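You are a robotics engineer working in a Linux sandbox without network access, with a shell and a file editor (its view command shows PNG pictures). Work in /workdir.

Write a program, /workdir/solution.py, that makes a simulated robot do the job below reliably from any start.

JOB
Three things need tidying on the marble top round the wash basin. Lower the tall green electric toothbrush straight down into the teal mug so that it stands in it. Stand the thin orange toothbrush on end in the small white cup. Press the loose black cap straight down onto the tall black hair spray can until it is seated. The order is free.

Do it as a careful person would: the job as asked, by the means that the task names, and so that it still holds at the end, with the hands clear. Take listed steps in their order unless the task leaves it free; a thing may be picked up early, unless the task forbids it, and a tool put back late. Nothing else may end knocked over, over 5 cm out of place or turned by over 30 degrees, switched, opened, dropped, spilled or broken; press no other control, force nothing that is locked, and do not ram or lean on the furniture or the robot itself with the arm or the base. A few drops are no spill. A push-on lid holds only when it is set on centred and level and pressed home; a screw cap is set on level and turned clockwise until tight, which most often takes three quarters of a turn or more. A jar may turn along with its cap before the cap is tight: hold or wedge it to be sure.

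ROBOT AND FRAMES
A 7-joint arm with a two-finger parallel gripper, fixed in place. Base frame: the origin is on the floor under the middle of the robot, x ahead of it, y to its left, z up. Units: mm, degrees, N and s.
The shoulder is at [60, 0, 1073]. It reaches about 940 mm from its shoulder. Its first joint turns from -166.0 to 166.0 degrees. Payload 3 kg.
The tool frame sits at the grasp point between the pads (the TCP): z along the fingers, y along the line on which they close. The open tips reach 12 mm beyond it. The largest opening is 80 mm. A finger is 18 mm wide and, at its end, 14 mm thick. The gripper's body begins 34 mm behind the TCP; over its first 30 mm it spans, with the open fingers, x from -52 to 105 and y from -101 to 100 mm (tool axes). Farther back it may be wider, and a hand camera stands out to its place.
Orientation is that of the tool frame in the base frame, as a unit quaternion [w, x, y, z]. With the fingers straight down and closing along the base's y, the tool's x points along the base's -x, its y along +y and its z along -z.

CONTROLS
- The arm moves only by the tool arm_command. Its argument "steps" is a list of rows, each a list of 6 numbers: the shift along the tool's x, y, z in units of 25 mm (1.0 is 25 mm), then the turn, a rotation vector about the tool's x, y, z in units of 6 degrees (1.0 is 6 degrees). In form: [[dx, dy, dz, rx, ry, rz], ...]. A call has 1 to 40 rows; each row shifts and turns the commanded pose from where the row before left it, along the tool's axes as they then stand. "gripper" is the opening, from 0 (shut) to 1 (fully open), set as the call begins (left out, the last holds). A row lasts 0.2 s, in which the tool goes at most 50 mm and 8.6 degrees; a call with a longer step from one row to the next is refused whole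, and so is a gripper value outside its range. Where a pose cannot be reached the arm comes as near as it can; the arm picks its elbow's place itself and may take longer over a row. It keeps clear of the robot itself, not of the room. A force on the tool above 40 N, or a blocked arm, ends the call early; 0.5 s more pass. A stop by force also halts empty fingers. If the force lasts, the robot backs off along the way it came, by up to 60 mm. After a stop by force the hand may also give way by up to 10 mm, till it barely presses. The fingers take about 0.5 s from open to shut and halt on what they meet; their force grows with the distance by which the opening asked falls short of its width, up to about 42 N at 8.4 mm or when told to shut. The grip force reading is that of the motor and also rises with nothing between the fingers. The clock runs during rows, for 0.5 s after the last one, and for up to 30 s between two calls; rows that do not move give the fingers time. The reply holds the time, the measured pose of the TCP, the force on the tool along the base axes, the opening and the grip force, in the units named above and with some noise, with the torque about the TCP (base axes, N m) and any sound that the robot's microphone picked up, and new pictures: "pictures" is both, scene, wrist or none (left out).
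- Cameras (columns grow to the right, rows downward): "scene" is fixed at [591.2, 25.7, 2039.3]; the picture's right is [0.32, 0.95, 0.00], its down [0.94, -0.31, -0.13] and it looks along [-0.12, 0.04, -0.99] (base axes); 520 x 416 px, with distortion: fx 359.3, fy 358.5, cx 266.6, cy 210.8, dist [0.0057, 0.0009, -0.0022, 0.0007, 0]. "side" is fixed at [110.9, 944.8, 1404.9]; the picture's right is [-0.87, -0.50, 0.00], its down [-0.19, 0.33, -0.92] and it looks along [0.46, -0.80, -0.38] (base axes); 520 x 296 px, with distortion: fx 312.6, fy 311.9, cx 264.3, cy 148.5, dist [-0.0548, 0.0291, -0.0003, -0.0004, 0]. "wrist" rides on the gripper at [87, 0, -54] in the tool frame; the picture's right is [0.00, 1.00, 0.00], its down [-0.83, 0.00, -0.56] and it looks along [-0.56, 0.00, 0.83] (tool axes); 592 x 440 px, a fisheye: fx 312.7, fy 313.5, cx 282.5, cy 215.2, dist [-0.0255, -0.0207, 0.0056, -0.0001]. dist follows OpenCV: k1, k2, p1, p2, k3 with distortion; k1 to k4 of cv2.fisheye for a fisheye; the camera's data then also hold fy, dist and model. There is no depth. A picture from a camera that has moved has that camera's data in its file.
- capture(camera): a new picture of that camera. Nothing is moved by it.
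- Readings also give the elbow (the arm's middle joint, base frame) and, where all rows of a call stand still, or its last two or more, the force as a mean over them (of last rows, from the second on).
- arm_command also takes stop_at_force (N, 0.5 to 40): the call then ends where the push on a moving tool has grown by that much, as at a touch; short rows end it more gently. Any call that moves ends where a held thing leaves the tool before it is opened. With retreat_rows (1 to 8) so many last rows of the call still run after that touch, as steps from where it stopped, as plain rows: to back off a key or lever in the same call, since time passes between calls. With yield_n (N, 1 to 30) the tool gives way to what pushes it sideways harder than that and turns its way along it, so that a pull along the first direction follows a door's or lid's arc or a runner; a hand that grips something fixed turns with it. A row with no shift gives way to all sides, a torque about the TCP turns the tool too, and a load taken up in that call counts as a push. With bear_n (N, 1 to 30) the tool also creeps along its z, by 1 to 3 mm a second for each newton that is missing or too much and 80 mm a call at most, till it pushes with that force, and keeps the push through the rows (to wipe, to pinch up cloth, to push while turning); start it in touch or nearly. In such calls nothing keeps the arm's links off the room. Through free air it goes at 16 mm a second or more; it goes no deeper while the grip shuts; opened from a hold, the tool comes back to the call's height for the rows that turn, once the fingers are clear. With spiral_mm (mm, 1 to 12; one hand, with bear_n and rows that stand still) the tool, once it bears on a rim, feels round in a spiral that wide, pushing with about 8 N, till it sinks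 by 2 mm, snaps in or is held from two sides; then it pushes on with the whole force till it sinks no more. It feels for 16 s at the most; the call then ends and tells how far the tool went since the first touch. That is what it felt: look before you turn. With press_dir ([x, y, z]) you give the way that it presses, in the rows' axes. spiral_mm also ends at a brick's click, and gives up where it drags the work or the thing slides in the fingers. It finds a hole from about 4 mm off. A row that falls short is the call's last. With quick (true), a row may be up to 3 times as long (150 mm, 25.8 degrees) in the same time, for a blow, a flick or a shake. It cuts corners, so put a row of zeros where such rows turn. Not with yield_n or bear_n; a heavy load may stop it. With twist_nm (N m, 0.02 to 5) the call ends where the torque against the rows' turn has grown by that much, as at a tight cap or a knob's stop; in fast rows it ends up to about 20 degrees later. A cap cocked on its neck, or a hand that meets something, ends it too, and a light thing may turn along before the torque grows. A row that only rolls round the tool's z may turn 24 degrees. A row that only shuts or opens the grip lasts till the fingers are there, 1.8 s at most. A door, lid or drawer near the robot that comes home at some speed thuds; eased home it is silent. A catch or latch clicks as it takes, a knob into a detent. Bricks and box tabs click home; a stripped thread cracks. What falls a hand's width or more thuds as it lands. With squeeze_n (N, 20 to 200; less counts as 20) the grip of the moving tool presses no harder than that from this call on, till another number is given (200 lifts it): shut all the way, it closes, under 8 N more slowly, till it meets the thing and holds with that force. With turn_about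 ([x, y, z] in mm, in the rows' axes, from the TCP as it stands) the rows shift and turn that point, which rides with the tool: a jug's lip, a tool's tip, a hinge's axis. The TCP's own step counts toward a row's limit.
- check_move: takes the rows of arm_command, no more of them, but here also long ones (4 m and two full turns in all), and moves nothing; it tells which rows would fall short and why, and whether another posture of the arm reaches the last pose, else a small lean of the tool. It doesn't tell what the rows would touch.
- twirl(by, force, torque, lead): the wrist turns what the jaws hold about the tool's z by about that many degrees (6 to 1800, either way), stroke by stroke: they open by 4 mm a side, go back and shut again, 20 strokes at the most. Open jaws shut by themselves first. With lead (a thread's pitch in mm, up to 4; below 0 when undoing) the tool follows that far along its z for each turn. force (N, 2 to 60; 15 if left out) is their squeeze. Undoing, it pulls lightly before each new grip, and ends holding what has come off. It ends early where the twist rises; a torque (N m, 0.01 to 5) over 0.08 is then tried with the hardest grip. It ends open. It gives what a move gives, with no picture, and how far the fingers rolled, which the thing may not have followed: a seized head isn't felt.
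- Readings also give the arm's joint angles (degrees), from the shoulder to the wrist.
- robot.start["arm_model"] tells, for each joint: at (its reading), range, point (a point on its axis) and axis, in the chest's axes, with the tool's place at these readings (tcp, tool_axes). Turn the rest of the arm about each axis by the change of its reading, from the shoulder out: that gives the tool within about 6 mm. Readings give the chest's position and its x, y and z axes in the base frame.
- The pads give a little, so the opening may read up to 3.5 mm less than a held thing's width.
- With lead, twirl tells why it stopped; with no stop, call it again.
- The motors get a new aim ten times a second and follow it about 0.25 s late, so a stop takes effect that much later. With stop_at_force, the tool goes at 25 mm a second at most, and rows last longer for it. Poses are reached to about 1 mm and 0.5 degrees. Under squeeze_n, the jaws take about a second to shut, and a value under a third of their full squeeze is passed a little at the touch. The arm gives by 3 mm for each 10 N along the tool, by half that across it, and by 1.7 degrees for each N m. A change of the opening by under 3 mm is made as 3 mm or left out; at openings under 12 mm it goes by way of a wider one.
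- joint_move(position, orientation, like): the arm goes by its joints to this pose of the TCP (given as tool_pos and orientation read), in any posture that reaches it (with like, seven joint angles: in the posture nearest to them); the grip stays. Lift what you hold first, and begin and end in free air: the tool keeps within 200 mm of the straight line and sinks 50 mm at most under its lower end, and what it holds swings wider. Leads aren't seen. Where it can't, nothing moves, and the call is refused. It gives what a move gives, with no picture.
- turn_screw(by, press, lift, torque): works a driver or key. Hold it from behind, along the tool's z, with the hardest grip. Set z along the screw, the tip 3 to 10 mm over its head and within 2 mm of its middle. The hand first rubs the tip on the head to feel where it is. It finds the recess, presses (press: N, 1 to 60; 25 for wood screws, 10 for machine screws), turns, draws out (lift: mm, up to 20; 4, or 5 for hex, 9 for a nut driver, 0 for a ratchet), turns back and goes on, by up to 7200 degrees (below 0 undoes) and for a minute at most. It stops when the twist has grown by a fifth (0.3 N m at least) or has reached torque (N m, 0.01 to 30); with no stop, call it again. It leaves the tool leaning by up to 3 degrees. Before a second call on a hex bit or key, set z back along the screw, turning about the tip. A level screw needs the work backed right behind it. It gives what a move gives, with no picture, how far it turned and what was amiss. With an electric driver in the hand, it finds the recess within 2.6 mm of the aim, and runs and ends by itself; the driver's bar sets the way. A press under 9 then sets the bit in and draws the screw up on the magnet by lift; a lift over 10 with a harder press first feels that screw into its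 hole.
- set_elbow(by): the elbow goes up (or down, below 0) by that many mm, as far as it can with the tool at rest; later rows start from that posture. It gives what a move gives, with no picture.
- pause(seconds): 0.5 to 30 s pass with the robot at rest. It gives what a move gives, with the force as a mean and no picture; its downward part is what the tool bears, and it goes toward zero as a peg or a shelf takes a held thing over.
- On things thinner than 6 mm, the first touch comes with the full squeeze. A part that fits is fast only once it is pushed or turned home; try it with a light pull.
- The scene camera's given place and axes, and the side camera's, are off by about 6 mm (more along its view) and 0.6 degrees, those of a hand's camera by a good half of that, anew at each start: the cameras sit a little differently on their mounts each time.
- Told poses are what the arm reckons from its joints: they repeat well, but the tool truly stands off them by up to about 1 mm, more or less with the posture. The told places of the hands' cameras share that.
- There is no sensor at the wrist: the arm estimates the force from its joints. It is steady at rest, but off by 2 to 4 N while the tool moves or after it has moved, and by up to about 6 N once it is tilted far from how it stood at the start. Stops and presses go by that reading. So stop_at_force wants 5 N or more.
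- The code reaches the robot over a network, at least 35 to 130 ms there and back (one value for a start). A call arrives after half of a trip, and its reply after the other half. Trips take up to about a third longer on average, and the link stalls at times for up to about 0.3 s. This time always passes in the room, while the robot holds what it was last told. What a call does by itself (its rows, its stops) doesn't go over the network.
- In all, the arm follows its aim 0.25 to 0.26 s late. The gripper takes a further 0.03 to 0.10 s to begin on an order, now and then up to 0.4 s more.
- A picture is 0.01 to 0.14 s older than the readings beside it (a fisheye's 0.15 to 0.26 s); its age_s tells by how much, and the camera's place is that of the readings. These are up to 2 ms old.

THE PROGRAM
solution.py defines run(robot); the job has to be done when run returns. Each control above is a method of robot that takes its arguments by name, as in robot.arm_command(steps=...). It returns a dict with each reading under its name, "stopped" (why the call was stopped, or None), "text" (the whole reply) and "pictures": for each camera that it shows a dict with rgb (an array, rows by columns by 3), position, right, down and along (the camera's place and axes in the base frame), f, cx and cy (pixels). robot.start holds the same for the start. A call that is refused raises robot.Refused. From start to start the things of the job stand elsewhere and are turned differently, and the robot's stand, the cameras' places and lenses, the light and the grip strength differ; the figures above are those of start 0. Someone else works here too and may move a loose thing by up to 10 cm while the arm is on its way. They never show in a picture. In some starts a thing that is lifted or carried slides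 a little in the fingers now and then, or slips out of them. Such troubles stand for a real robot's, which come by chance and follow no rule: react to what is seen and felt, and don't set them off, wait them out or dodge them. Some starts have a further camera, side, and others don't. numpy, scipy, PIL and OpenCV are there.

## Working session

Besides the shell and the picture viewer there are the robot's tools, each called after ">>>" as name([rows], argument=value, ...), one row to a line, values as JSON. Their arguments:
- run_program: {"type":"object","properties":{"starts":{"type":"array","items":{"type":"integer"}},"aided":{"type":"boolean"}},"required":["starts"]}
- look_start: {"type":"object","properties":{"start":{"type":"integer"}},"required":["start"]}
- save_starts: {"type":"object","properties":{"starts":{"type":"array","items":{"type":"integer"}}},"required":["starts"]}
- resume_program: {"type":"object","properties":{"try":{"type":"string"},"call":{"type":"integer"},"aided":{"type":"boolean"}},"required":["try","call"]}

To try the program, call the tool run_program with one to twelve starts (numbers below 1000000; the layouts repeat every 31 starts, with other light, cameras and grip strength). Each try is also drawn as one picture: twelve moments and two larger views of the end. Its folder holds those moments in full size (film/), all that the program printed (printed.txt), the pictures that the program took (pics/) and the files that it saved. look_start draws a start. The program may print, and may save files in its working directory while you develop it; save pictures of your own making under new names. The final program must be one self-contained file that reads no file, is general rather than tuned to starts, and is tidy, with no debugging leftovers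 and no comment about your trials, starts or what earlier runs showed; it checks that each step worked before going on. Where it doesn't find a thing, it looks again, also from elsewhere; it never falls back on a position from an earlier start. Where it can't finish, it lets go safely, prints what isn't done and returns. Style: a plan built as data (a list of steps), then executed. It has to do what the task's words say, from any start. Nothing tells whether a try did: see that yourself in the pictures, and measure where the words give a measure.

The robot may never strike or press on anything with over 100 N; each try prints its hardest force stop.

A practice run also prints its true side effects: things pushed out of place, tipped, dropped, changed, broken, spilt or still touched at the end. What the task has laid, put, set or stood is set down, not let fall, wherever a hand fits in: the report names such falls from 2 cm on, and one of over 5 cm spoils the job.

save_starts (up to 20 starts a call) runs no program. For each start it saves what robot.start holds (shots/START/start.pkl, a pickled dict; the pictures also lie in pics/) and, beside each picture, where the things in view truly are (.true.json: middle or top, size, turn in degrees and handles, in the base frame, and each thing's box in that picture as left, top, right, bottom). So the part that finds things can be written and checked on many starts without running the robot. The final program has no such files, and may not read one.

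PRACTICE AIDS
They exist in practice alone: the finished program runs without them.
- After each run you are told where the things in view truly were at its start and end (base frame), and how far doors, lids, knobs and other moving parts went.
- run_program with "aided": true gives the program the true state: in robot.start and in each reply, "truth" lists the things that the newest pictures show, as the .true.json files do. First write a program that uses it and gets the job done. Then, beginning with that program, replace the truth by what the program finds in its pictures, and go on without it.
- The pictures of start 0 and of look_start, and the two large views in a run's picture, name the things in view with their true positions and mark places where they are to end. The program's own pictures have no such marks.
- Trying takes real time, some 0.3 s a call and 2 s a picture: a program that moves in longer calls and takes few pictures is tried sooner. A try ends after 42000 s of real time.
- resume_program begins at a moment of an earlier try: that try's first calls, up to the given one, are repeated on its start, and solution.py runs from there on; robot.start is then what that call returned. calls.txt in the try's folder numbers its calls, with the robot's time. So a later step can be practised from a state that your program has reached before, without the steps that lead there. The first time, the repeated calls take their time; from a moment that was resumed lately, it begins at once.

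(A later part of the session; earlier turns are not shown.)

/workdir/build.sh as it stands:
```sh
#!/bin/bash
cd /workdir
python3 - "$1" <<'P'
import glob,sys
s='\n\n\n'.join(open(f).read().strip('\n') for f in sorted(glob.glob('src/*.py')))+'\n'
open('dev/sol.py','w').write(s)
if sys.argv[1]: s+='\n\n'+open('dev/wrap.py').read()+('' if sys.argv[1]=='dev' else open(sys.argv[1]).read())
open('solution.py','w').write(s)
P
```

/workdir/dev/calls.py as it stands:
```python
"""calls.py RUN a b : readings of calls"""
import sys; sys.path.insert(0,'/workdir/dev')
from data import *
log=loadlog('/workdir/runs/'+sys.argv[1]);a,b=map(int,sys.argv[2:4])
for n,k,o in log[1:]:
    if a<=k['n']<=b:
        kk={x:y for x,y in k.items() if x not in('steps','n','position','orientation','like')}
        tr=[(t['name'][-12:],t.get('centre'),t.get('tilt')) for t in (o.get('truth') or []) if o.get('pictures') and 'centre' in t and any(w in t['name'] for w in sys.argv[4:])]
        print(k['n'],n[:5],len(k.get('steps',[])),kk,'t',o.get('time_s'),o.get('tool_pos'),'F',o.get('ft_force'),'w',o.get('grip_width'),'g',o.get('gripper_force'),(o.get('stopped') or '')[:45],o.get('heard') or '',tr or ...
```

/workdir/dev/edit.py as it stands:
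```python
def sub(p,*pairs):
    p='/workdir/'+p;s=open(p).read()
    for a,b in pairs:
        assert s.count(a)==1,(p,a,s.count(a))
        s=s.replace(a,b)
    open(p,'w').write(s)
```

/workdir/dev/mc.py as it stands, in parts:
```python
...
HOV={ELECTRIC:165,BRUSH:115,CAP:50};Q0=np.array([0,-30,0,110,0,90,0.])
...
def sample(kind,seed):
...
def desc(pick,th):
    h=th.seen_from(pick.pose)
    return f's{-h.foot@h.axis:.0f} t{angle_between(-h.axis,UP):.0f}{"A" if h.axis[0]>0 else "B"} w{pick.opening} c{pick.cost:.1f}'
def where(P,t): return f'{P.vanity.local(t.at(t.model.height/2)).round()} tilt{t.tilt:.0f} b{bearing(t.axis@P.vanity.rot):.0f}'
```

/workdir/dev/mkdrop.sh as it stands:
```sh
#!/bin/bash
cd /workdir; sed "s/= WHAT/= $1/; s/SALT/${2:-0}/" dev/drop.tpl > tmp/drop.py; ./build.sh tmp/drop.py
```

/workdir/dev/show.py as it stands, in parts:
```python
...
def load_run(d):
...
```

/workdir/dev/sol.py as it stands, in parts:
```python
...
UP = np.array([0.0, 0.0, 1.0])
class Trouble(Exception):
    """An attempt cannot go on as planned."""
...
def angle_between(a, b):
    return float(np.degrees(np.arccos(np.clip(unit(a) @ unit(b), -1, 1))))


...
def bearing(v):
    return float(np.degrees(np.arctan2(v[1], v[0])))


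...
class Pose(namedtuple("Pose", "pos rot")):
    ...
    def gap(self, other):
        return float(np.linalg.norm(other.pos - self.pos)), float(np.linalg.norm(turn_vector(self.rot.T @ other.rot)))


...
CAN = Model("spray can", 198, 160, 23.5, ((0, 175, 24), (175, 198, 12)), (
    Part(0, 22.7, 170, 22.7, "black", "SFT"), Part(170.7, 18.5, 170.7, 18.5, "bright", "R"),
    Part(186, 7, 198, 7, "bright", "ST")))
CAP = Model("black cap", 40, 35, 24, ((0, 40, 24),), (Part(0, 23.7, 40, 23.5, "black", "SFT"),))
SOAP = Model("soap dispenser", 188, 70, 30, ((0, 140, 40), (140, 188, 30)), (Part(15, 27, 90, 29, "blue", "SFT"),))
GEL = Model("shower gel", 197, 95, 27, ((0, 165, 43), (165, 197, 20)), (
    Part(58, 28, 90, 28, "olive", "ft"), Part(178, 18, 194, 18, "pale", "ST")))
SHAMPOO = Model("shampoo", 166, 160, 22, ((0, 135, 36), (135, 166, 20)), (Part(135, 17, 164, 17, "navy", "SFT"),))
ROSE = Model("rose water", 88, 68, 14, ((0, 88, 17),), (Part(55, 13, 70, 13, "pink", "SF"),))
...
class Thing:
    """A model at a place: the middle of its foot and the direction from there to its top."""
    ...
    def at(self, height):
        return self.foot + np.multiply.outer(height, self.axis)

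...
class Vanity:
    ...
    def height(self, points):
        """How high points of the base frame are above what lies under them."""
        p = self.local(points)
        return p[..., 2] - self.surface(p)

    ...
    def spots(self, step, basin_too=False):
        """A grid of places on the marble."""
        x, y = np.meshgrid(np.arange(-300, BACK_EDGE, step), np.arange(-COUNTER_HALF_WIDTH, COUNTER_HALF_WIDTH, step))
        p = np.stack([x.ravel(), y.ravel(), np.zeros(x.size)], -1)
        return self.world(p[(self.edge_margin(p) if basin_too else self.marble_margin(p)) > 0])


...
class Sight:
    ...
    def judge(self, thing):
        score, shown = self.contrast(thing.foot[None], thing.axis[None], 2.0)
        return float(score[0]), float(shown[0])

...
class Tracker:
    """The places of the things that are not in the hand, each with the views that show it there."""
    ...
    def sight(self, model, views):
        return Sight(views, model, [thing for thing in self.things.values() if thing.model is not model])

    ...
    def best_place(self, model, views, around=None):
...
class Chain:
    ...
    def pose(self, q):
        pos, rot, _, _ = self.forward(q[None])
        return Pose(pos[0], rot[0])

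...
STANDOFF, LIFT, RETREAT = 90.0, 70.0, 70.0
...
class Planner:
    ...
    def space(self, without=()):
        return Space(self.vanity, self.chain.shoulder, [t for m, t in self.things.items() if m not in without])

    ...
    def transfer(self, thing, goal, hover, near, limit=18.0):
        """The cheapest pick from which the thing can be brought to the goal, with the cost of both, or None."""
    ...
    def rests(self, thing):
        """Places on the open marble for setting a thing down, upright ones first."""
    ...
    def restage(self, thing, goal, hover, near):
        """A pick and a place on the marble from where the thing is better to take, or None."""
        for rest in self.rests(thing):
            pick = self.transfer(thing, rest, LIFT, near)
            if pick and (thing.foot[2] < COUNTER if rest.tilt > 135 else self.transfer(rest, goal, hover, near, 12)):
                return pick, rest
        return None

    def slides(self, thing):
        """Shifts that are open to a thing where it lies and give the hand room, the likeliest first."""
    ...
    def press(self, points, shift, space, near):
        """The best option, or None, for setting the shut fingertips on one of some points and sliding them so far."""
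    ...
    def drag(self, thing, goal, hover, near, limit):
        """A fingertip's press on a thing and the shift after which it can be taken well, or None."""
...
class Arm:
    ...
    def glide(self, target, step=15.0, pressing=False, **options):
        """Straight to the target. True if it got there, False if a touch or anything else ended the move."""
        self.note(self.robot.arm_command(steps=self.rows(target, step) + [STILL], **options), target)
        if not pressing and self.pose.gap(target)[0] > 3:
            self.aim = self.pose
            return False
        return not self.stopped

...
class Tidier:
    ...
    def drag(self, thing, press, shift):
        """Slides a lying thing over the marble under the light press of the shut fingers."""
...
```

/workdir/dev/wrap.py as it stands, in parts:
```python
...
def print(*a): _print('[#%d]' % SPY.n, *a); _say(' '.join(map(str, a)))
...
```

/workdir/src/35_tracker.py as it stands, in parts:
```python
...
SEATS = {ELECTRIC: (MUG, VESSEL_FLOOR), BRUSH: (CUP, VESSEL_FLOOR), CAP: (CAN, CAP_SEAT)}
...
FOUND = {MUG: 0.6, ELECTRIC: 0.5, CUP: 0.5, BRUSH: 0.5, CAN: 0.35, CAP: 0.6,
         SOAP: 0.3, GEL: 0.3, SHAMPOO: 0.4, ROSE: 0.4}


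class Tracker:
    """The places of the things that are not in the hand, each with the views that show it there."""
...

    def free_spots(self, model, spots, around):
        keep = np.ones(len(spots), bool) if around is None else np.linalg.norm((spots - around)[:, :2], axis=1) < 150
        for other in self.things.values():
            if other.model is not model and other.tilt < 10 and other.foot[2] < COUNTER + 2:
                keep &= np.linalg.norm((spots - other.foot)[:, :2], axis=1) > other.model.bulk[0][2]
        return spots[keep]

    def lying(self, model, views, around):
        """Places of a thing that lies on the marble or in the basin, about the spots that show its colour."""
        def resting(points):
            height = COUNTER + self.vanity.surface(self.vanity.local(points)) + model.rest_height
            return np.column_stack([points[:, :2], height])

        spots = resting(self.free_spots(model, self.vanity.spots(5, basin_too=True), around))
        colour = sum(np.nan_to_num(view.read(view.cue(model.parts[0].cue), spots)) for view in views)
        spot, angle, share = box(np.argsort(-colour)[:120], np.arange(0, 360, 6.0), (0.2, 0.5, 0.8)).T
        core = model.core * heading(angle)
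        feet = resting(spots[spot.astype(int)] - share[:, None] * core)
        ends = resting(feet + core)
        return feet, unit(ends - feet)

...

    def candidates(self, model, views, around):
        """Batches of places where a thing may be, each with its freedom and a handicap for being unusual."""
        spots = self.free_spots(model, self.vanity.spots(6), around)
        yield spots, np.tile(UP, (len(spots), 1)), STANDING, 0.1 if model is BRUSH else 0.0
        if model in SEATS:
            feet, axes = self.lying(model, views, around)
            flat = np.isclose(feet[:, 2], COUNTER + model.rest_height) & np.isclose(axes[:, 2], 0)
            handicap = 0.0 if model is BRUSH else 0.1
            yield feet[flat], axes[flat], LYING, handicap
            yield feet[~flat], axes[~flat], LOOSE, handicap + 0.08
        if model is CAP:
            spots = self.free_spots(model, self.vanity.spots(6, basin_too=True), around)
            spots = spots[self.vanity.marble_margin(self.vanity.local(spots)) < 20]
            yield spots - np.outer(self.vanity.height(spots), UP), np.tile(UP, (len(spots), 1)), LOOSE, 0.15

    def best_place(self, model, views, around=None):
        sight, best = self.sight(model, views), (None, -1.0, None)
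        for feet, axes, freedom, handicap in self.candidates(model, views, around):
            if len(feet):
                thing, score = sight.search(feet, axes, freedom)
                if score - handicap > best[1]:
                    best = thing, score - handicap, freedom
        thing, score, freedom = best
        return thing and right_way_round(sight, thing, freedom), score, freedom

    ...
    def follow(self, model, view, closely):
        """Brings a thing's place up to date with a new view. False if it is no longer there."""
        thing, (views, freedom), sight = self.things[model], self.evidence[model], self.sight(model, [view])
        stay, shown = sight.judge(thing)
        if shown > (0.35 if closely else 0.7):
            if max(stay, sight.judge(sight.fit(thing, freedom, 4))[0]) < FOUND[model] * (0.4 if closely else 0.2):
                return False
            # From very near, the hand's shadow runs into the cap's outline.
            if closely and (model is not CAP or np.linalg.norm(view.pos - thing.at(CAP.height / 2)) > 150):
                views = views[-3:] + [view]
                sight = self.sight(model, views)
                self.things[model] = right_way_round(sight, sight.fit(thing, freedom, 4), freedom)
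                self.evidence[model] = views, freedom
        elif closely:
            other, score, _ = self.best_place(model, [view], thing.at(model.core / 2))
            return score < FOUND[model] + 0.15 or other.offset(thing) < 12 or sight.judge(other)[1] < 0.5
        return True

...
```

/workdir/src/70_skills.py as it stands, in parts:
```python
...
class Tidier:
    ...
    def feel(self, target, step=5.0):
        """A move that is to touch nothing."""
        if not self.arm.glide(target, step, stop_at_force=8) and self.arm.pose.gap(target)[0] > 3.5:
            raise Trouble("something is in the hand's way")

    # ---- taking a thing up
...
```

```bash
cd /workdir && python dev/show.py 021_start19 158-177; python dev/calls.py 021_start19 156 170
```

```text
021_start19 [158, 166, 168, 173, 175, 177]
156 arm_c 2 {'pictures': 'wrist'} t 337.9 [581.2, -145.6, 904.6] F [1.6, 1.5, 1.8] w 43.8 g 17.2   
157 arm_c 10 {} t 340.3 [581.7, -145.4, 975.4] F [2.9, 2.7, -0.7] w 26.4 g 0.0 stopped in row 10: the held thing left the to  
158 arm_c 2 {'pictures': 'wrist'} t 341.3 [581.7, -145.4, 975.3] F [2.2, 2.7, 1.7] w 0.0 g 25.1   
159 joint 0 {} t 343.1 [581.9, -145.6, 1134.6] F [0.9, -0.4, 2.2] w 0.0 g 24.6   
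160 arm_c 5 {'gripper': 1.0} t 345.1 [581.8, -145.1, 1134.7] F [0.7, -0.3, 1.8] w 80.0 g 0.0   
161 joint 0 {} t 351.1 [581.7, -145.0, 1265.5] F [1.2, 1.8, 1.7] w 80.0 g 0.1   
162 joint 0 {} t 352.7 [595.5, -123.4, 1152.1] F [1.3, 2.2, 1.6] w 80.0 g 0.0   
163 joint 0 {} t 354.6 [560.5, -114.5, 1227.8] F [-0.3, 1.7, 0.6] w 80.0 g 0.0   
164 joint 0 {} t 356.3 [544.5, -105.2, 1210.5] F [1.5, 0.7, 2.4] w 80.0 g 0.1   
165 joint 0 {} t 357.9 [527.9, -95.2, 1180.3] F [1.1, 0.6, 0.1] w 80.0 g 0.0   
166 arm_c 2 {'pictures': 'wrist'} t 358.9 [528.0, -95.1, 1180.1] F [1.1, 0.6, 0.1] w 80.0 g 0.0   
167 joint 0 {} t 360.7 [387.0, 155.2, 1179.7] F [0.7, 1.3, 2.0] w 80.0 g 0.0   
168 arm_c 2 {'pictures': 'wrist'} t 361.8 [387.4, 154.9, 1179.8] F [0.6, 1.4, 2.1] w 80.0 g 0.0   
169 arm_c 5 {'gripper': 0.975} t 364.3 [387.4, 154.9, 1179.8] F [0.6, 1.6, 2.3] w 80.0 g 0.1   
170 joint 0 {} t 366.2 [522.1, 76.7, 1056.8] F [0.3, 2.6, 1.5] w 80.0 g 0.0   
```

View /workdir/tmp/a.png

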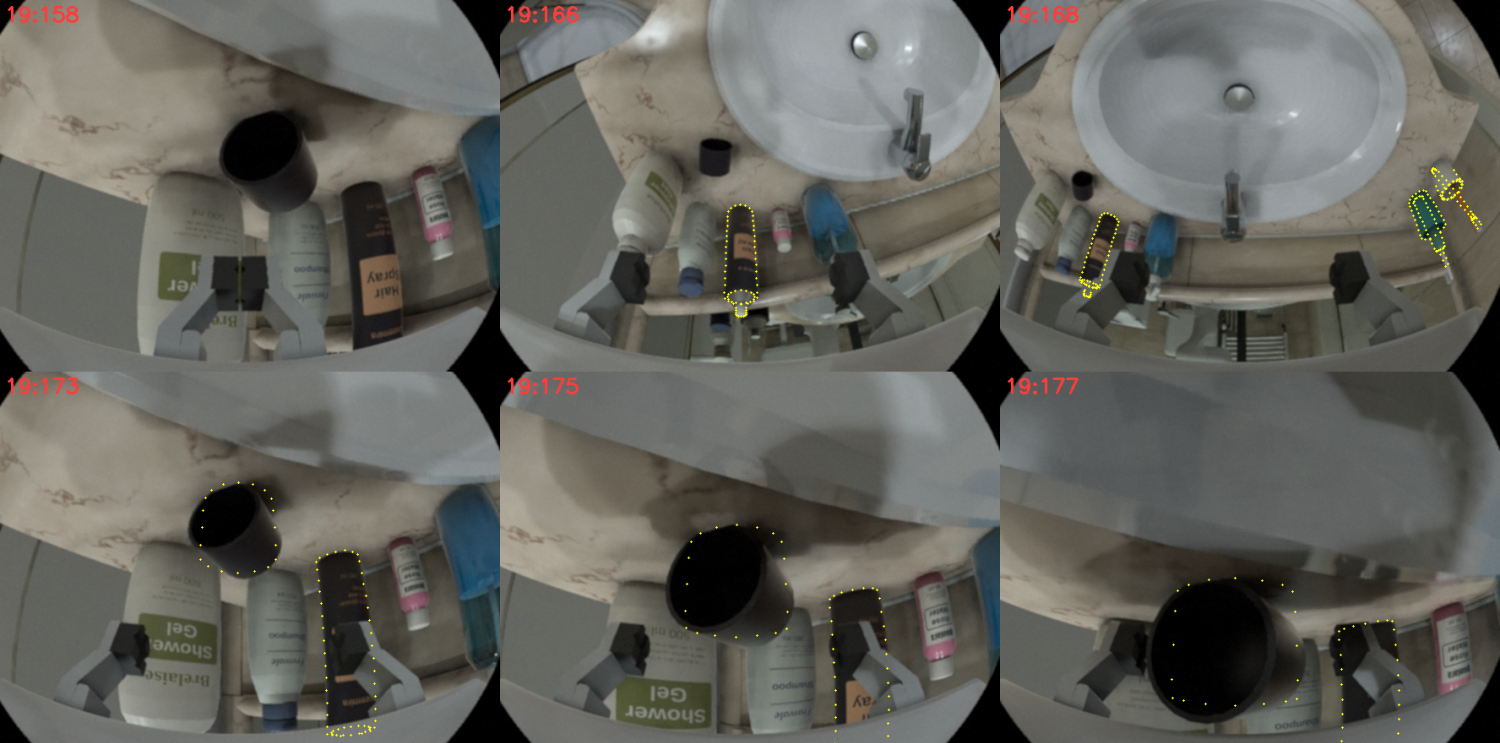

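```bash
cd /workdir && cat dev/mc.py tmp/m1.py; cat dev/data.py
```

```text
"""mc.py KIND N [seed]: planner coverage for random places. KIND: moved, brush, electric, cap (+ _basin)"""
import sys,time; sys.path.insert(0,'/workdir/dev')
from data import *
import pickle,os
if os.path.exists('/workdir/tmp/layouts.pkl'): LAY=pickle.load(open('/workdir/tmp/layouts.pkl','rb'))
else:
    LAY={}
    for s in range(31):
        L=layout(s)
        if L and all(m in L[1] for m in NEEDED): LAY[s]=((*L[0].origin[:2],L[0].yaw),{m.name:(t.foot,t.axis) for m,t in L[1].items()})
    pickle.dump(LAY,open('/workdir/tmp/layouts.pkl','wb'))
BY={m.name:m for m in NEEDED+BYSTANDERS}
HOV={ELECTRIC:165,BRUSH:115,CAP:50};Q0=np.array([0,-30,0,110,0,90,0.])
def goal_of(th,m): return Thing(m,th[SEATS[m][0]].at(SEATS[m][1]),UP)
def sample(kind,seed):
    r=np.random.default_rng(seed);s=int(r.choice(list(LAY)));van=Vanity(*LAY[s][0]);th={BY[k]:Thing(BY[k],*v) for k,v in LAY[s][1].items()}
    m={'moved':BRUSH,'brush':BRUSH,'electric':ELECTRIC,'cap':CAP}[kind.split('_')[0]]
    if m is not ELECTRIC: th[ELECTRIC]=goal_of(th,ELECTRIC)
    if m is CAP: th[BRUSH]=goal_of(th,BRUSH)
    P=Planner(Chain(lib.start(s)),van,th);sp=P.space(without=[m]);old=th[m];H=m.height
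    for _ in range(3000):
        a=heading(r.uniform(0,360));up=m is CAP and r.random()<.6
        if kind=='moved': a=old.axis;c=old.at(H/2)+heading(r.uniform(0,360))*r.uniform(45,100)
        elif 'basin' in kind: c=van.world([17,0,0]+heading(r.uniform(0,360))*r.uniform(20+m.rest_height,120 if m is BRUSH else 55))
        else: c=old.at(H/2)+(goal_of(th,m).foot-old.at(H/2))*r.random()+heading(r.uniform(0,360))*r.uniform(0,130)
        rest=lambda p,h:np.append(p[:2],880+van.surface(van.local(p))+h)
        if up:
            f=rest(c,0);n=UP if 'basin' not in kind else unit(UP+.208*unit((van.world([17,0,0])-c)*[1,1,0]))
            t=Thing(m,f,n) if r.random()<.4 else Thing(m,f+H*n,-n)
        else:
            f,e=rest(c-a*H/2,m.rest_height),rest(c+a*H/2,m.rest_height);t=Thing(m,f,unit(e-f))
        line=t.at(np.linspace(0,H,15));loc=van.local(line);rad=np.interp(np.linspace(0,H,15),[0,m.core,m.core+8,H],[m.rest_height]*2+[5 if m is ELECTRIC else m.rest_height]*2)
        if 'basin' in kind:
            if not up and ((loc[:,2]-van.surface(loc)-rad).min()<-2 or abs(t.tilt-90)>15): continue
        elif van.marble_margin(loc[3:-3]).min()<(8 if m is not CAP else 15) or ellipse_distance(loc[:,:2],RIM).min()<m.rest_height: continue
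        if sp.clearance(np.column_stack([line,rad])[None])[0]<-3: continue
        th[m]=t;return s,P,t,goal_of(th,m)
    return sample(kind,seed+100000)
def desc(pick,th):
    h=th.seen_from(pick.pose)
    return f's{-h.foot@h.axis:.0f} t{angle_between(-h.axis,UP):.0f}{"A" if h.axis[0]>0 else "B"} w{pick.opening} c{pick.cost:.1f}'
def where(P,t): return f'{P.vanity.local(t.at(t.model.height/2)).round()} tilt{t.tilt:.0f} b{bearing(t.axis@P.vanity.rot):.0f}'
import sys; sys.path.insert(0,'/workdir/dev')
from mc import *
kind,n=sys.argv[1],int(sys.argv[2]);res=[];t0=time.time()
for k in range(n):
    s,P,t,g=sample(kind,k);H=HOV[t.model];o=P.transfer(t,g,H,Q0);r='direct' if o else 'none'
    if not o and t.tilt<135 and P.drag(t,g,H,Q0,21): r='drag'
    if r=='none' and P.restage(t,g,H,Q0): r='restage'
    res.append(r)
    if r=='none': print(k,s,where(P,t),flush=True)
print(kind,{r:res.count(r) for r in set(res)},f'{(time.time()-t0)/n:.1f}s each')
import sys; sys.path.insert(0,'/workdir/dev')
from lib import loadlog,log_truth,save,truth
import sol; from sol import *
np.set_printoptions(precision=2,suppress=True,linewidth=200)
SURVEYS=(1,2,7,8,9,12,14,16,19,20,23,27)
def pose_of(o): return Pose(np.array(o['tool_pos'],float),Rotation.from_quat(o['orientation'],scalar_first=True).as_matrix())
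def views_of(log,eye):
    out=[]
    for n,k,o in log[1:]:
        if 'wrist' in (o.get('pictures') or {}) and 'tool_pos' in o:
            v=View(eye,o['pictures']['wrist'],pose_of(o),o['grip_width']);v.rgb=o['pictures']['wrist']['rgb'];v.n=k.get('n');v.reply=o;out.append(v)
    return out
def true_vanity(T,dx=-160):
    yaw=round((T['rinsing cup']['yaw']%360)-180);tap=np.array(T['basin tap lever']['centre'])
    return Vanity(*(tap+turn([0,0,yaw])@[dx,10,0])[:2],yaw)
def grid(ims,n):
    ims=list(ims)
    while len(ims)%n: ims.append(np.zeros_like(ims[0]))
    return np.vstack([np.hstack(ims[i:i+n]) for i in range(0,len(ims),n)])
NAMES={'electric toothbrush':ELECTRIC,'toothbrush':BRUSH,'tooth mug':MUG,'rinsing cup':CUP,'hair spray can':CAN,'hair spray can cap':CAP,'shower gel bottle':GEL}
def true_things(T):
    out={}
    for n,m in NAMES.items():
        if n not in T: continue
        t=T[n];c=np.array(t.get('top',t.get('centre')),float)
        if m is BRUSH: a=heading(float(t['yaw']));out[m]=Thing(m,np.array([*c[:2],885])-90*a,a)
        else: out[m]=Thing(m,np.array([*c[:2],880]),UP)
    for n,m in (('shampoo flip cap',SHAMPOO),('soap dispenser pump',SOAP)):
        if n in T: out[m]=Thing(m,np.array([*T[n]['centre'][:2],880.]),UP)
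    return out
def draw(v,things,k=1,im=None,col=(255,255,0)):
    if im is None: im=cv2.resize(v.rgb,None,fx=k,fy=k,interpolation=cv2.INTER_CUBIC)
    for t in things:
        for e in outline(t.model,t.foot[None],t.axis[None],v.pos):
            for p in v.project(e.points[0]):
                if np.isfinite(p[0]): cv2.circle(im,tuple(((p+.5)*k-.5).round().astype(int).tolist()),k,col,-1)
    return im
import lib
def layout(s):
    T=truth(s);import glob,pickle
    for f in sorted(glob.glob('/workdir/runs/*_start*/log.pkl')):
        if int(f.split('start')[1].split('/')[0])%31==s and 'basin tap lever' not in T and int(f.split('runs/')[1][:3])>=7:
            for n,k,o in pickle.load(open(f,'rb'))[:12]: T.update({t['name']:t for t in o.get('truth',[])})
    th=true_things(T)
    cupT=T['rinsing cup'];yaw=round((cupT['yaw']%360)-180);R=turn([0,0,yaw])
    if 'basin tap lever' not in T: return None
    van=true_vanity(T);c=th[CUP].foot
    for m,d in ((MUG,(100,-5)),(CAP,(0,-730)),(GEL,(44,-830)),(SHAMPOO,(148,-802)),(SOAP,(179,-597)),(ROSE,(185,-668))):
        if m not in th or m is SOAP: th[m]=Thing(m,c+R@[*d,0],UP)
    return van,th
def true_now(o):
    """things of a reply whose true pose is plain: upright, or the toothbrush lying flat"""
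    out={}
    for t in o.get('truth') or []:
        m=NAMES.get(t['name'])
        if m is None or 'centre' not in t or m is GEL: continue
        c=np.array(t['centre'],float)
        if m is BRUSH:
            if t.get('tilt',0)==0 and c[2]<892: a=heading(float(t['yaw']));out[m]=Thing(m,np.array([*c[:2],885])-90*a,a)
        elif t.get('tilt',0)<=1:
            z=t['foot_top_z'][0] if 'foot_top_z' in t else 880
            out[m]=Thing(m,np.array([*c[:2],z]),UP)
    return out
```

```bash
cd /workdir && cat > tmp/c12.py <<'E'
import sys,glob; sys.path.insert(0,'/workdir/dev')
from show import *
for d in sorted(glob.glob('/workdir/runs/02[01]_*')+glob.glob('/workdir/runs/017_*')):
    d=d.split('/')[-1]
    try: log,V,van=load_run(d)
    except Exception as e: print(d,e);continue
    for n,v in V.items():
        if CAP in v.things and not v.hold and v.things[CAP].foot[2]<1000:
            t=v.things[CAP];dist=np.linalg.norm(v.pos-t.at(20))
            if not 150<dist<260: continue
            T=[x for x in v.reply.get('truth') or [] if x['name']=='hair spray can cap']
            if not T: continue
            tr=Tracker(van);tr.things=dict(v.things)
            stay,shown=tr.sight(CAP,[v]).judge(t)
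            o,sc,fr=tr.best_place(CAP,[v],t.at(20))
            print(d,n,f'd{dist:.0f} had tilt{t.tilt:.0f} stay{stay:.2f}/{shown:.1f} -> tilt{o.tilt:.0f} b{bearing(o.axis):.0f} sc{sc:.2f} err',(o.at(20)-T[0]['centre']).round(1),'true',T[0].get('tilt'),T[0].get('yaw'))
E
export OMP_NUM_THREADS=1 OPENBLAS_NUM_THREADS=1; python tmp/c12.py
```

```text
017_start15 151 d170 had tilt0 stay0.73/1.0 -> tilt90 b65 sc0.77 err [159.7   1.1   4. ] true 0 180.0
017_start18 104 d171 had tilt0 stay0.74/1.0 -> tilt0 b0 sc0.74 err [ 0.9 -0.8  0. ] true 0 180.0
017_start19 161 d172 had tilt0 stay0.93/1.0 -> tilt0 b0 sc0.93 err [ 1.2 -0.5  0. ] true 0 180.0
017_start19 197 d172 had tilt0 stay0.98/1.0 -> tilt180 b-180 sc0.98 err [ 1.8 -0.8  0. ] true 180 155.0
017_start19 285 d172 had tilt0 stay0.95/1.0 -> tilt180 b-180 sc0.95 err [ 1.3 -0.5  0. ] true 180 145.0
017_start20 128 d170 had tilt0 stay0.96/1.0 -> tilt0 b0 sc0.97 err [-0.6  1.   0. ] true 0 180.0
017_start21 121 d174 had tilt0 stay0.98/1.0 -> tilt0 b0 sc0.98 err [-0.2 -0.5  0. ] true 0 180.0
017_start22 179 d170 had tilt0 stay0.87/1.0 -> tilt0 b0 sc0.89 err [0.2 0.2 0. ] true 0 180.0
017_start23 285 d162 had tilt0 stay0.94/1.0 -> tilt0 b0 sc0.96 err [-0.4  0.1  0. ] true 0 180.0
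017_start8 128 d175 had tilt0 stay0.83/0.6 -> tilt0 b0 sc0.81 err [ 0.5 -2.8  0. ] true 0 180.0
020_start0 22 d172 had tilt0 stay0.99/1.0 -> tilt0 b0 sc0.98 err [-0.3 -0.5  0. ] true 0 180.0
020_start24 23 d167 had tilt0 stay0.90/1.0 -> tilt0 b0 sc0.97 err [ 0.5 -1.6  0. ] true 0 180.0
020_start24 53 d172 had tilt90 stay0.89/1.0 -> tilt90 b15 sc0.79 err [-1.7 -1.5  1. ] true 88 109.0
020_start24 60 d166 had tilt90 stay0.97/1.0 -> tilt90 b15 sc0.90 err [-1.  -0.5  1. ] true 88 109.0
020_start25 23 d168 had tilt0 stay0.94/1.0 -> tilt0 b0 sc0.98 err [ 0.6 -0.8  0. ] true 0 180.0
020_start26 22 d170 had tilt0 stay1.00/1.0 -> tilt0 b0 sc1.00 err [-1.1 -0.6  0. ] true 0 180.0
020_start26 56 d173 had tilt90 stay0.62/1.0 -> tilt90 b22 sc0.56 err [ 0.  -0.6  1. ] true 90 -62.0
020_start26 76 d173 had tilt90 stay0.60/1.0 -> tilt90 b24 sc0.54 err [-0.7 -0.8  1. ] true 90 -62.0
020_start26 96 d173 had tilt90 stay0.60/1.0 -> tilt90 b24 sc0.55 err [-0.4 -1.   1. ] true 90 -62.0
020_start28 23 d169 had tilt0 stay0.91/1.0 -> tilt0 b0 sc0.89 err [0.6 0.1 0. ] true 0 180.0
020_start29 24 d173 had tilt0 stay0.97/1.0 -> tilt0 b0 sc1.00 err [-0.5 -0.9  0. ] true 0 180.0
021_start19 150 d171 had tilt0 stay0.91/1.0 -> tilt0 b0 sc0.93 err [ 1.4 -0.2  0. ] true 0 180.0
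021_start19 173 d171 had tilt0 stay0.68/1.0 -> tilt90 b-32 sc0.79 err [2.2 1.7 1. ] true 88 -118.0
021_start24 105 d167 had tilt0 stay0.93/1.0 -> tilt0 b0 sc0.97 err [ 0.6 -1.7  0. ] true 0 180.0
021_start25 174 d168 had tilt0 stay0.94/1.0 -> tilt0 b0 sc0.98 err [ 0.5 -0.9  0. ] true 0 180.0
021_start26 124 d168 had tilt0 stay0.99/1.0 -> tilt0 b0 sc1.00 err [-1.2 -0.4  0. ] true 0 180.0
021_start27 134 d166 had tilt0 stay0.92/1.0 -> tilt0 b0 sc1.00 err [0.1 0.7 0. ] true 0 135.0
021_start28 128 d169 had tilt0 stay0.97/1.0 -> tilt0 b0 sc0.98 err [-0.1 -1.1  0. ] true 0 180.0
021_start29 134 d172 had tilt0 stay0.98/1.0 -> tilt0 b0 sc1.00 err [-0.5 -0.9  0. ] true 0 180.0
021_start30 132 d174 had tilt0 stay0.97/1.0 -> tilt0 b0 sc0.95 err [ 1.5 -0.8  0. ] true 0 180.0
```

```bash
cd /workdir && cat > tmp/m5.py <<'E'
import sys; sys.path.insert(0,'/workdir/dev')
from mc import *
kind,a,n=sys.argv[1],int(sys.argv[2]),int(sys.argv[3]);res=[];t0=time.time()
for k in range(a,n):
    s,P,t,g=sample(kind,k);H=HOV[t.model];o=P.transfer(t,g,H,Q0);r='direct' if o else 'none'
    if not o and t.tilt<135 and P.drag(t,g,H,Q0,21): r='drag'
    if r=='none' and P.restage(t,g,H,Q0): r='restage'
    if r=='none':
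        c=t.at(20);si=Thing(CAP,c-P.vanity.height(c)*UP,UP)
        for rest in list(P.rests(si))[:2]:
            o=P.transfer(si,rest,LIFT,Q0)
            if o: r='standin';break
        near=sorted((round(float(np.linalg.norm((x.foot-c)[:2]))),m.name.split()[-1]) for m,x in P.things.items() if m is not CAP)[:3]
        print(k,s,where(P,t),r,o and desc(o,si),near,flush=True)
    res.append(r)
print(kind,{r:res.count(r) for r in set(res)},f'{(time.time()-t0)/(n-a):.1f}s each')
E
export OMP_NUM_THREADS=1 OPENBLAS_NUM_THREADS=1; (python tmp/m5.py cap 0 40 > tmp/o1 2>&1 &) ; python tmp/m5.py cap 40 80 > tmp/o2 2>&1; sleep 20; cat tmp/o1 tmp/o2
```

```text
0 22 [ 249. -298.   20.] tilt180 b0 none None [(65, 'water'), (74, 'shampoo'), (89, 'can')]
5 18 [ 162. -325.   20.] tilt180 b0 standin s25 t22B w64 c5.3 [(74, 'shampoo'), (84, 'gel'), (133, 'water')]
6 12 [  95. -304.   24.] tilt90 b75 standin s25 t28B w78 c5.2 [(57, 'can'), (98, 'gel'), (143, 'shampoo')]
11 3 [ 137. -303.   20.] tilt180 b0 none None [(53, 'can'), (95, 'gel'), (107, 'shampoo')]
13 24 [ 205. -274.   24.] tilt90 b-52 none None [(53, 'can'), (55, 'water'), (80, 'dispenser')]
18 24 [ 153. -353.   20.] tilt180 b0 none None [(55, 'can'), (93, 'shampoo'), (96, 'gel')]
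26 23 [ 171. -379.   20.] tilt180 b0 none None [(65, 'shampoo'), (79, 'can'), (86, 'gel')]
34 1 [ 237. -307.   20.] tilt180 b0 none None [(66, 'shampoo'), (74, 'water'), (86, 'can')]
35 2 [ 129. -358.   24.] tilt90 b59 standin s25 t22B w78 c1.6 [(82, 'can'), (100, 'gel'), (117, 'shampoo')]
36 10 [ 130. -300.   20.] tilt180 b0 none None [(71, 'can'), (85, 'gel'), (108, 'shampoo')]
cap {'restage': 10, 'direct': 14, 'standin': 3, 'none': 7, 'drag': 6} 3.3s each
40 15 [  40. -397.   24.] tilt90 b-110 standin s25 t28B w78 c2.2 [(79, 'gel'), (186, 'shampoo'), (230, 'can')]
44 18 [ 161. -318.   20.] tilt180 b0 none None [(79, 'shampoo'), (90, 'gel'), (128, 'water')]
46 13 [ 166. -337.   20.] tilt180 b0 none None [(61, 'can'), (71, 'shampoo'), (105, 'water')]
50 21 [ 158. -337.   20.] tilt0 b0 none None [(57, 'can'), (104, 'shampoo'), (114, 'water')]
51 10 [ 102. -303.   20.] tilt180 b0 none None [(83, 'gel'), (92, 'can'), (132, 'shampoo')]
53 20 [ 195. -263.   24.] tilt90 b-111 none None [(63, 'can'), (70, 'water'), (109, 'shampoo')]
54 8 [ 218. -346.   20.] tilt0 b0 none None [(65, 'water'), (84, 'shampoo'), (123, 'can')]
56 9 [ 144. -278.   20.] tilt180 b0 none None [(50, 'can'), (113, 'gel'), (113, 'shampoo')]
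64 13 [  90. -320.   20.] tilt180 b0 none None [(63, 'can'), (106, 'gel'), (138, 'shampoo')]
65 4 [ 172. -311.   20.] tilt0 b0 none None [(56, 'can'), (73, 'shampoo'), (97, 'gel')]
66 26 [ 165. -337.   20.] tilt0 b0 none None [(74, 'can'), (96, 'shampoo'), (111, 'water')]
73 22 [  99. -323.   20.] tilt180 b0 none None [(72, 'can'), (74, 'gel'), (131, 'shampoo')]
cap {'drag': 3, 'restage': 7, 'none': 11, 'direct': 18, 'standin': 1} 3.6s each
```

```bash
cd /workdir
cat > tmp/m6.py <<'E'
import sys; sys.path.insert(0,'/workdir/dev')
from mc import *
for k in map(int,sys.argv[1].split(',')):
    s,P,t,g=sample('cap',k);sp=P.space(without=[CAP]);c=t.at(20)
    top=c+(t.model.rest_height if t.is_lying else 20 if t.tilt<90 else -5)*UP
    p0=P.press([top],0*UP,sp,Q0)
    sl=P.slides(t) if p0 else []
    ok=[x for x in sl if P.press([top],x,sp,Q0)]
    print(k,s,where(P,t),'press',p0 and f'{p0.cost:.1f} tilt{angle_between(p0.pose.rot[:,2],-UP):.0f}','slides',len(sl),'ok',len(ok),flush=True)
E
export OMP_NUM_THREADS=1 OPENBLAS_NUM_THREADS=1; (python tmp/m6.py 0,5,6,11,13,18,26,34,35,36,40 > tmp/o1 2>&1 &) ; python tmp/m6.py 44,46,50,51,53,54,56,64,65,66,73 > tmp/o2 2>&1; sleep 15; cat tmp/o1 tmp/o2
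```

```text
0 22 [ 249. -298.   20.] tilt180 b0 press None slides 0 ok 0
5 18 [ 162. -325.   20.] tilt180 b0 press 2.8 tilt50 slides 0 ok 0
6 12 [  95. -304.   24.] tilt90 b75 press 2.3 tilt36 slides 0 ok 0
11 3 [ 137. -303.   20.] tilt180 b0 press None slides 0 ok 0
13 24 [ 205. -274.   24.] tilt90 b-52 press None slides 0 ok 0
18 24 [ 153. -353.   20.] tilt180 b0 press None slides 0 ok 0
26 23 [ 171. -379.   20.] tilt180 b0 press None slides 0 ok 0
34 1 [ 237. -307.   20.] tilt180 b0 press None slides 0 ok 0
35 2 [ 129. -358.   24.] tilt90 b59 press 1.1 tilt36 slides 0 ok 0
36 10 [ 130. -300.   20.] tilt180 b0 press None slides 0 ok 0
40 15 [  40. -397.   24.] tilt90 b-110 press 1.4 tilt36 slides 1 ok 1
44 18 [ 161. -318.   20.] tilt180 b0 press 3.5 tilt50 slides 0 ok 0
46 13 [ 166. -337.   20.] tilt180 b0 press None slides 0 ok 0
50 21 [ 158. -337.   20.] tilt0 b0 press None slides 0 ok 0
51 10 [ 102. -303.   20.] tilt180 b0 press 3.2 tilt50 slides 0 ok 0
53 20 [ 195. -263.   24.] tilt90 b-111 press 4.1 tilt36 slides 0 ok 0
54 8 [ 218. -346.   20.] tilt0 b0 press None slides 0 ok 0
56 9 [ 144. -278.   20.] tilt180 b0 press 6.3 tilt50 slides 0 ok 0
64 13 [  90. -320.   20.] tilt180 b0 press 3.4 tilt50 slides 0 ok 0
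65 4 [ 172. -311.   20.] tilt0 b0 press None slides 0 ok 0
66 26 [ 165. -337.   20.] tilt0 b0 press None slides 0 ok 0
73 22 [  99. -323.   20.] tilt180 b0 press 4.0 tilt36 slides 0 ok 0
```

```bash
cd /workdir && python - <<'E'
import sys; sys.path.insert(0,'dev')
from edit import sub
sub('src/35_tracker.py',
('''    def free_spots(self, model, spots, around):
        keep = np.ones(len(spots), bool) if around is None else np.linalg.norm((spots - around)[:, :2], axis=1) < 150
''','''    def free_spots(self, model, spots, area):
        keep = np.linalg.norm((spots - area.middle)[:, :2], axis=1) < area.radius
'''),
('''    def lying(self, model, views, around):''','''    def lying(self, model, views, area):'''),
('''self.vanity.spots(5, basin_too=True), around))''','''self.vanity.spots(5, basin_too=True), area))'''),
('''    def candidates(self, model, views, around):''','''    def candidates(self, model, views, area):'''),
('''self.vanity.spots(6), around)''','''self.vanity.spots(6), area)'''),
('''self.lying(model, views, around)
''','''self.lying(model, views, area)
'''),
('''self.vanity.spots(6, basin_too=True), around)''','''self.vanity.spots(6, basin_too=True), area)'''),
('''    def best_place(self, model, views, around=None):''','''    def best_place(self, model, views, area=EVERYWHERE):'''),
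('''self.candidates(model, views, around):''','''self.candidates(model, views, area):'''),
('''         SOAP: 0.3, GEL: 0.3, SHAMPOO: 0.4, ROSE: 0.4}
''','''         SOAP: 0.3, GEL: 0.3, SHAMPOO: 0.4, ROSE: 0.4}
Area = namedtuple("Area", "middle radius")
EVERYWHERE = Area(0, np.inf)
'''),
('''        stay, shown = sight.judge(thing)
        if shown > (0.35 if closely else 0.7):
''','''        middle, (stay, shown) = thing.at(model.core / 2), sight.judge(thing)
        if shown > (0.35 if closely else 0.7):
'''),
('''            if closely and (model is not CAP or np.linalg.norm(view.pos - thing.at(CAP.height / 2)) > 150):
                views''','''            if closely and (model is not CAP or np.linalg.norm(view.pos - middle) > 150):
                if model is CAP and stay < 0.85 and shown > 0.7:
                    # From afar, a cap on its side looks much like one that stands.
                    thing, _, freedom = self.best_place(CAP, [view], Area(middle, 30))
                views'''),
('''self.best_place(model, [view], thing.at(model.core / 2))''','''self.best_place(model, [view], Area(middle, 150))'''),
)
sub('src/70_skills.py',
('''        """A move that is to touch nothing."""
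        if not self.arm.glide(target, step, stop_at_force=8) and self.arm.pose.gap(target)[0] > 3.5:
            raise Trouble("something is in the hand's way")
''','''        """A move that is to touch nothing. If it does, a thing in the fingers may not be where it is taken to be."""
        if not self.arm.glide(target, step, stop_at_force=8) and self.arm.pose.gap(target)[0] > 3.5:
            if self.hold:
                self.shifted = True
                self.tracker.doubted.add(SEATS[self.hold.model][0])
            raise Trouble("something is in the hand's way")
'''))
E
./build.sh dev
cat > tmp/m7.py <<'E'
import sys; sys.path.insert(0,'/workdir/dev')
from mc import *
for k in map(int,sys.argv[1].split(',')):
    out=[]
    for gone in (CAN,GEL,SHAMPOO):
        s,P,t,g=sample('cap',k);del P.things[gone];r='none'
        if P.transfer(t,g,50,Q0): r='direct'
        elif P.restage(t,g,50,Q0): r='restage'
        out.append(r)
    print(k,s,where(P,t),out,flush=True)
E
export OMP_NUM_THREADS=1 OPENBLAS_NUM_THREADS=1; (python tmp/m7.py 0,5,6,11,13,18,26,34,35,36,40 > tmp/o1 2>&1 &) ; python tmp/m7.py 44,46,50,51,53,54,56,64,65,66,73 > tmp/o2 2>&1; sleep 25; cat tmp/o1 tmp/o2
```

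```text
0 22 [ 249. -298.   20.] tilt180 b0 ['none', 'none', 'none']
5 18 [ 162. -325.   20.] tilt180 b0 ['none', 'restage', 'none']
6 12 [  95. -304.   24.] tilt90 b75 ['direct', 'none', 'none']
11 3 [ 137. -303.   20.] tilt180 b0 ['restage', 'restage', 'none']
13 24 [ 205. -274.   24.] tilt90 b-52 ['none', 'none', 'none']
18 24 [ 153. -353.   20.] tilt180 b0 ['restage', 'none', 'none']
26 23 [ 171. -379.   20.] tilt180 b0 ['none', 'none', 'none']
34 1 [ 237. -307.   20.] tilt180 b0 ['none', 'none', 'none']
35 2 [ 129. -358.   24.] tilt90 b59 ['none', 'none', 'none']
36 10 [ 130. -300.   20.] tilt180 b0 ['restage', 'restage', 'none']
40 15 [  40. -397.   24.] tilt90 b-110 ['none', 'direct', 'none']
44 18 [ 161. -318.   20.] tilt180 b0 ['none', 'restage', 'none']
46 13 [ 166. -337.   20.] tilt180 b0 ['none', 'none', 'none']
50 21 [ 158. -337.   20.] tilt0 b0 ['direct', 'direct', 'none']
51 10 [ 102. -303.   20.] tilt180 b0 ['restage', 'restage', 'none']
53 20 [ 195. -263.   24.] tilt90 b-111 ['none', 'none', 'none']
54 8 [ 218. -346.   20.] tilt0 b0 ['none', 'none', 'none']
56 9 [ 144. -278.   20.] tilt180 b0 ['restage', 'none', 'none']
64 13 [  90. -320.   20.] tilt180 b0 ['restage', 'restage', 'none']
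65 4 [ 172. -311.   20.] tilt0 b0 ['none', 'none', 'none']
66 26 [ 165. -337.   20.] tilt0 b0 ['direct', 'none', 'none']
73 22 [  99. -323.   20.] tilt180 b0 ['restage', 'restage', 'none']
```

```bash
cd /workdir && dev/mkdrop.sh BRUSH 1 && tail -5 solution.py
```

```text
    self.picture()
    return _deliver(self, job)
Tidier.deliver = _dropper
JOBS = tuple(j for j in JOBS if j.item is _WHAT or _WHAT is BRUSH and j.item is ELECTRIC)
PLAN = [(Tidier.survey,), *((Tidier.perform, j) for j in JOBS), (Tidier.rise,)]
```

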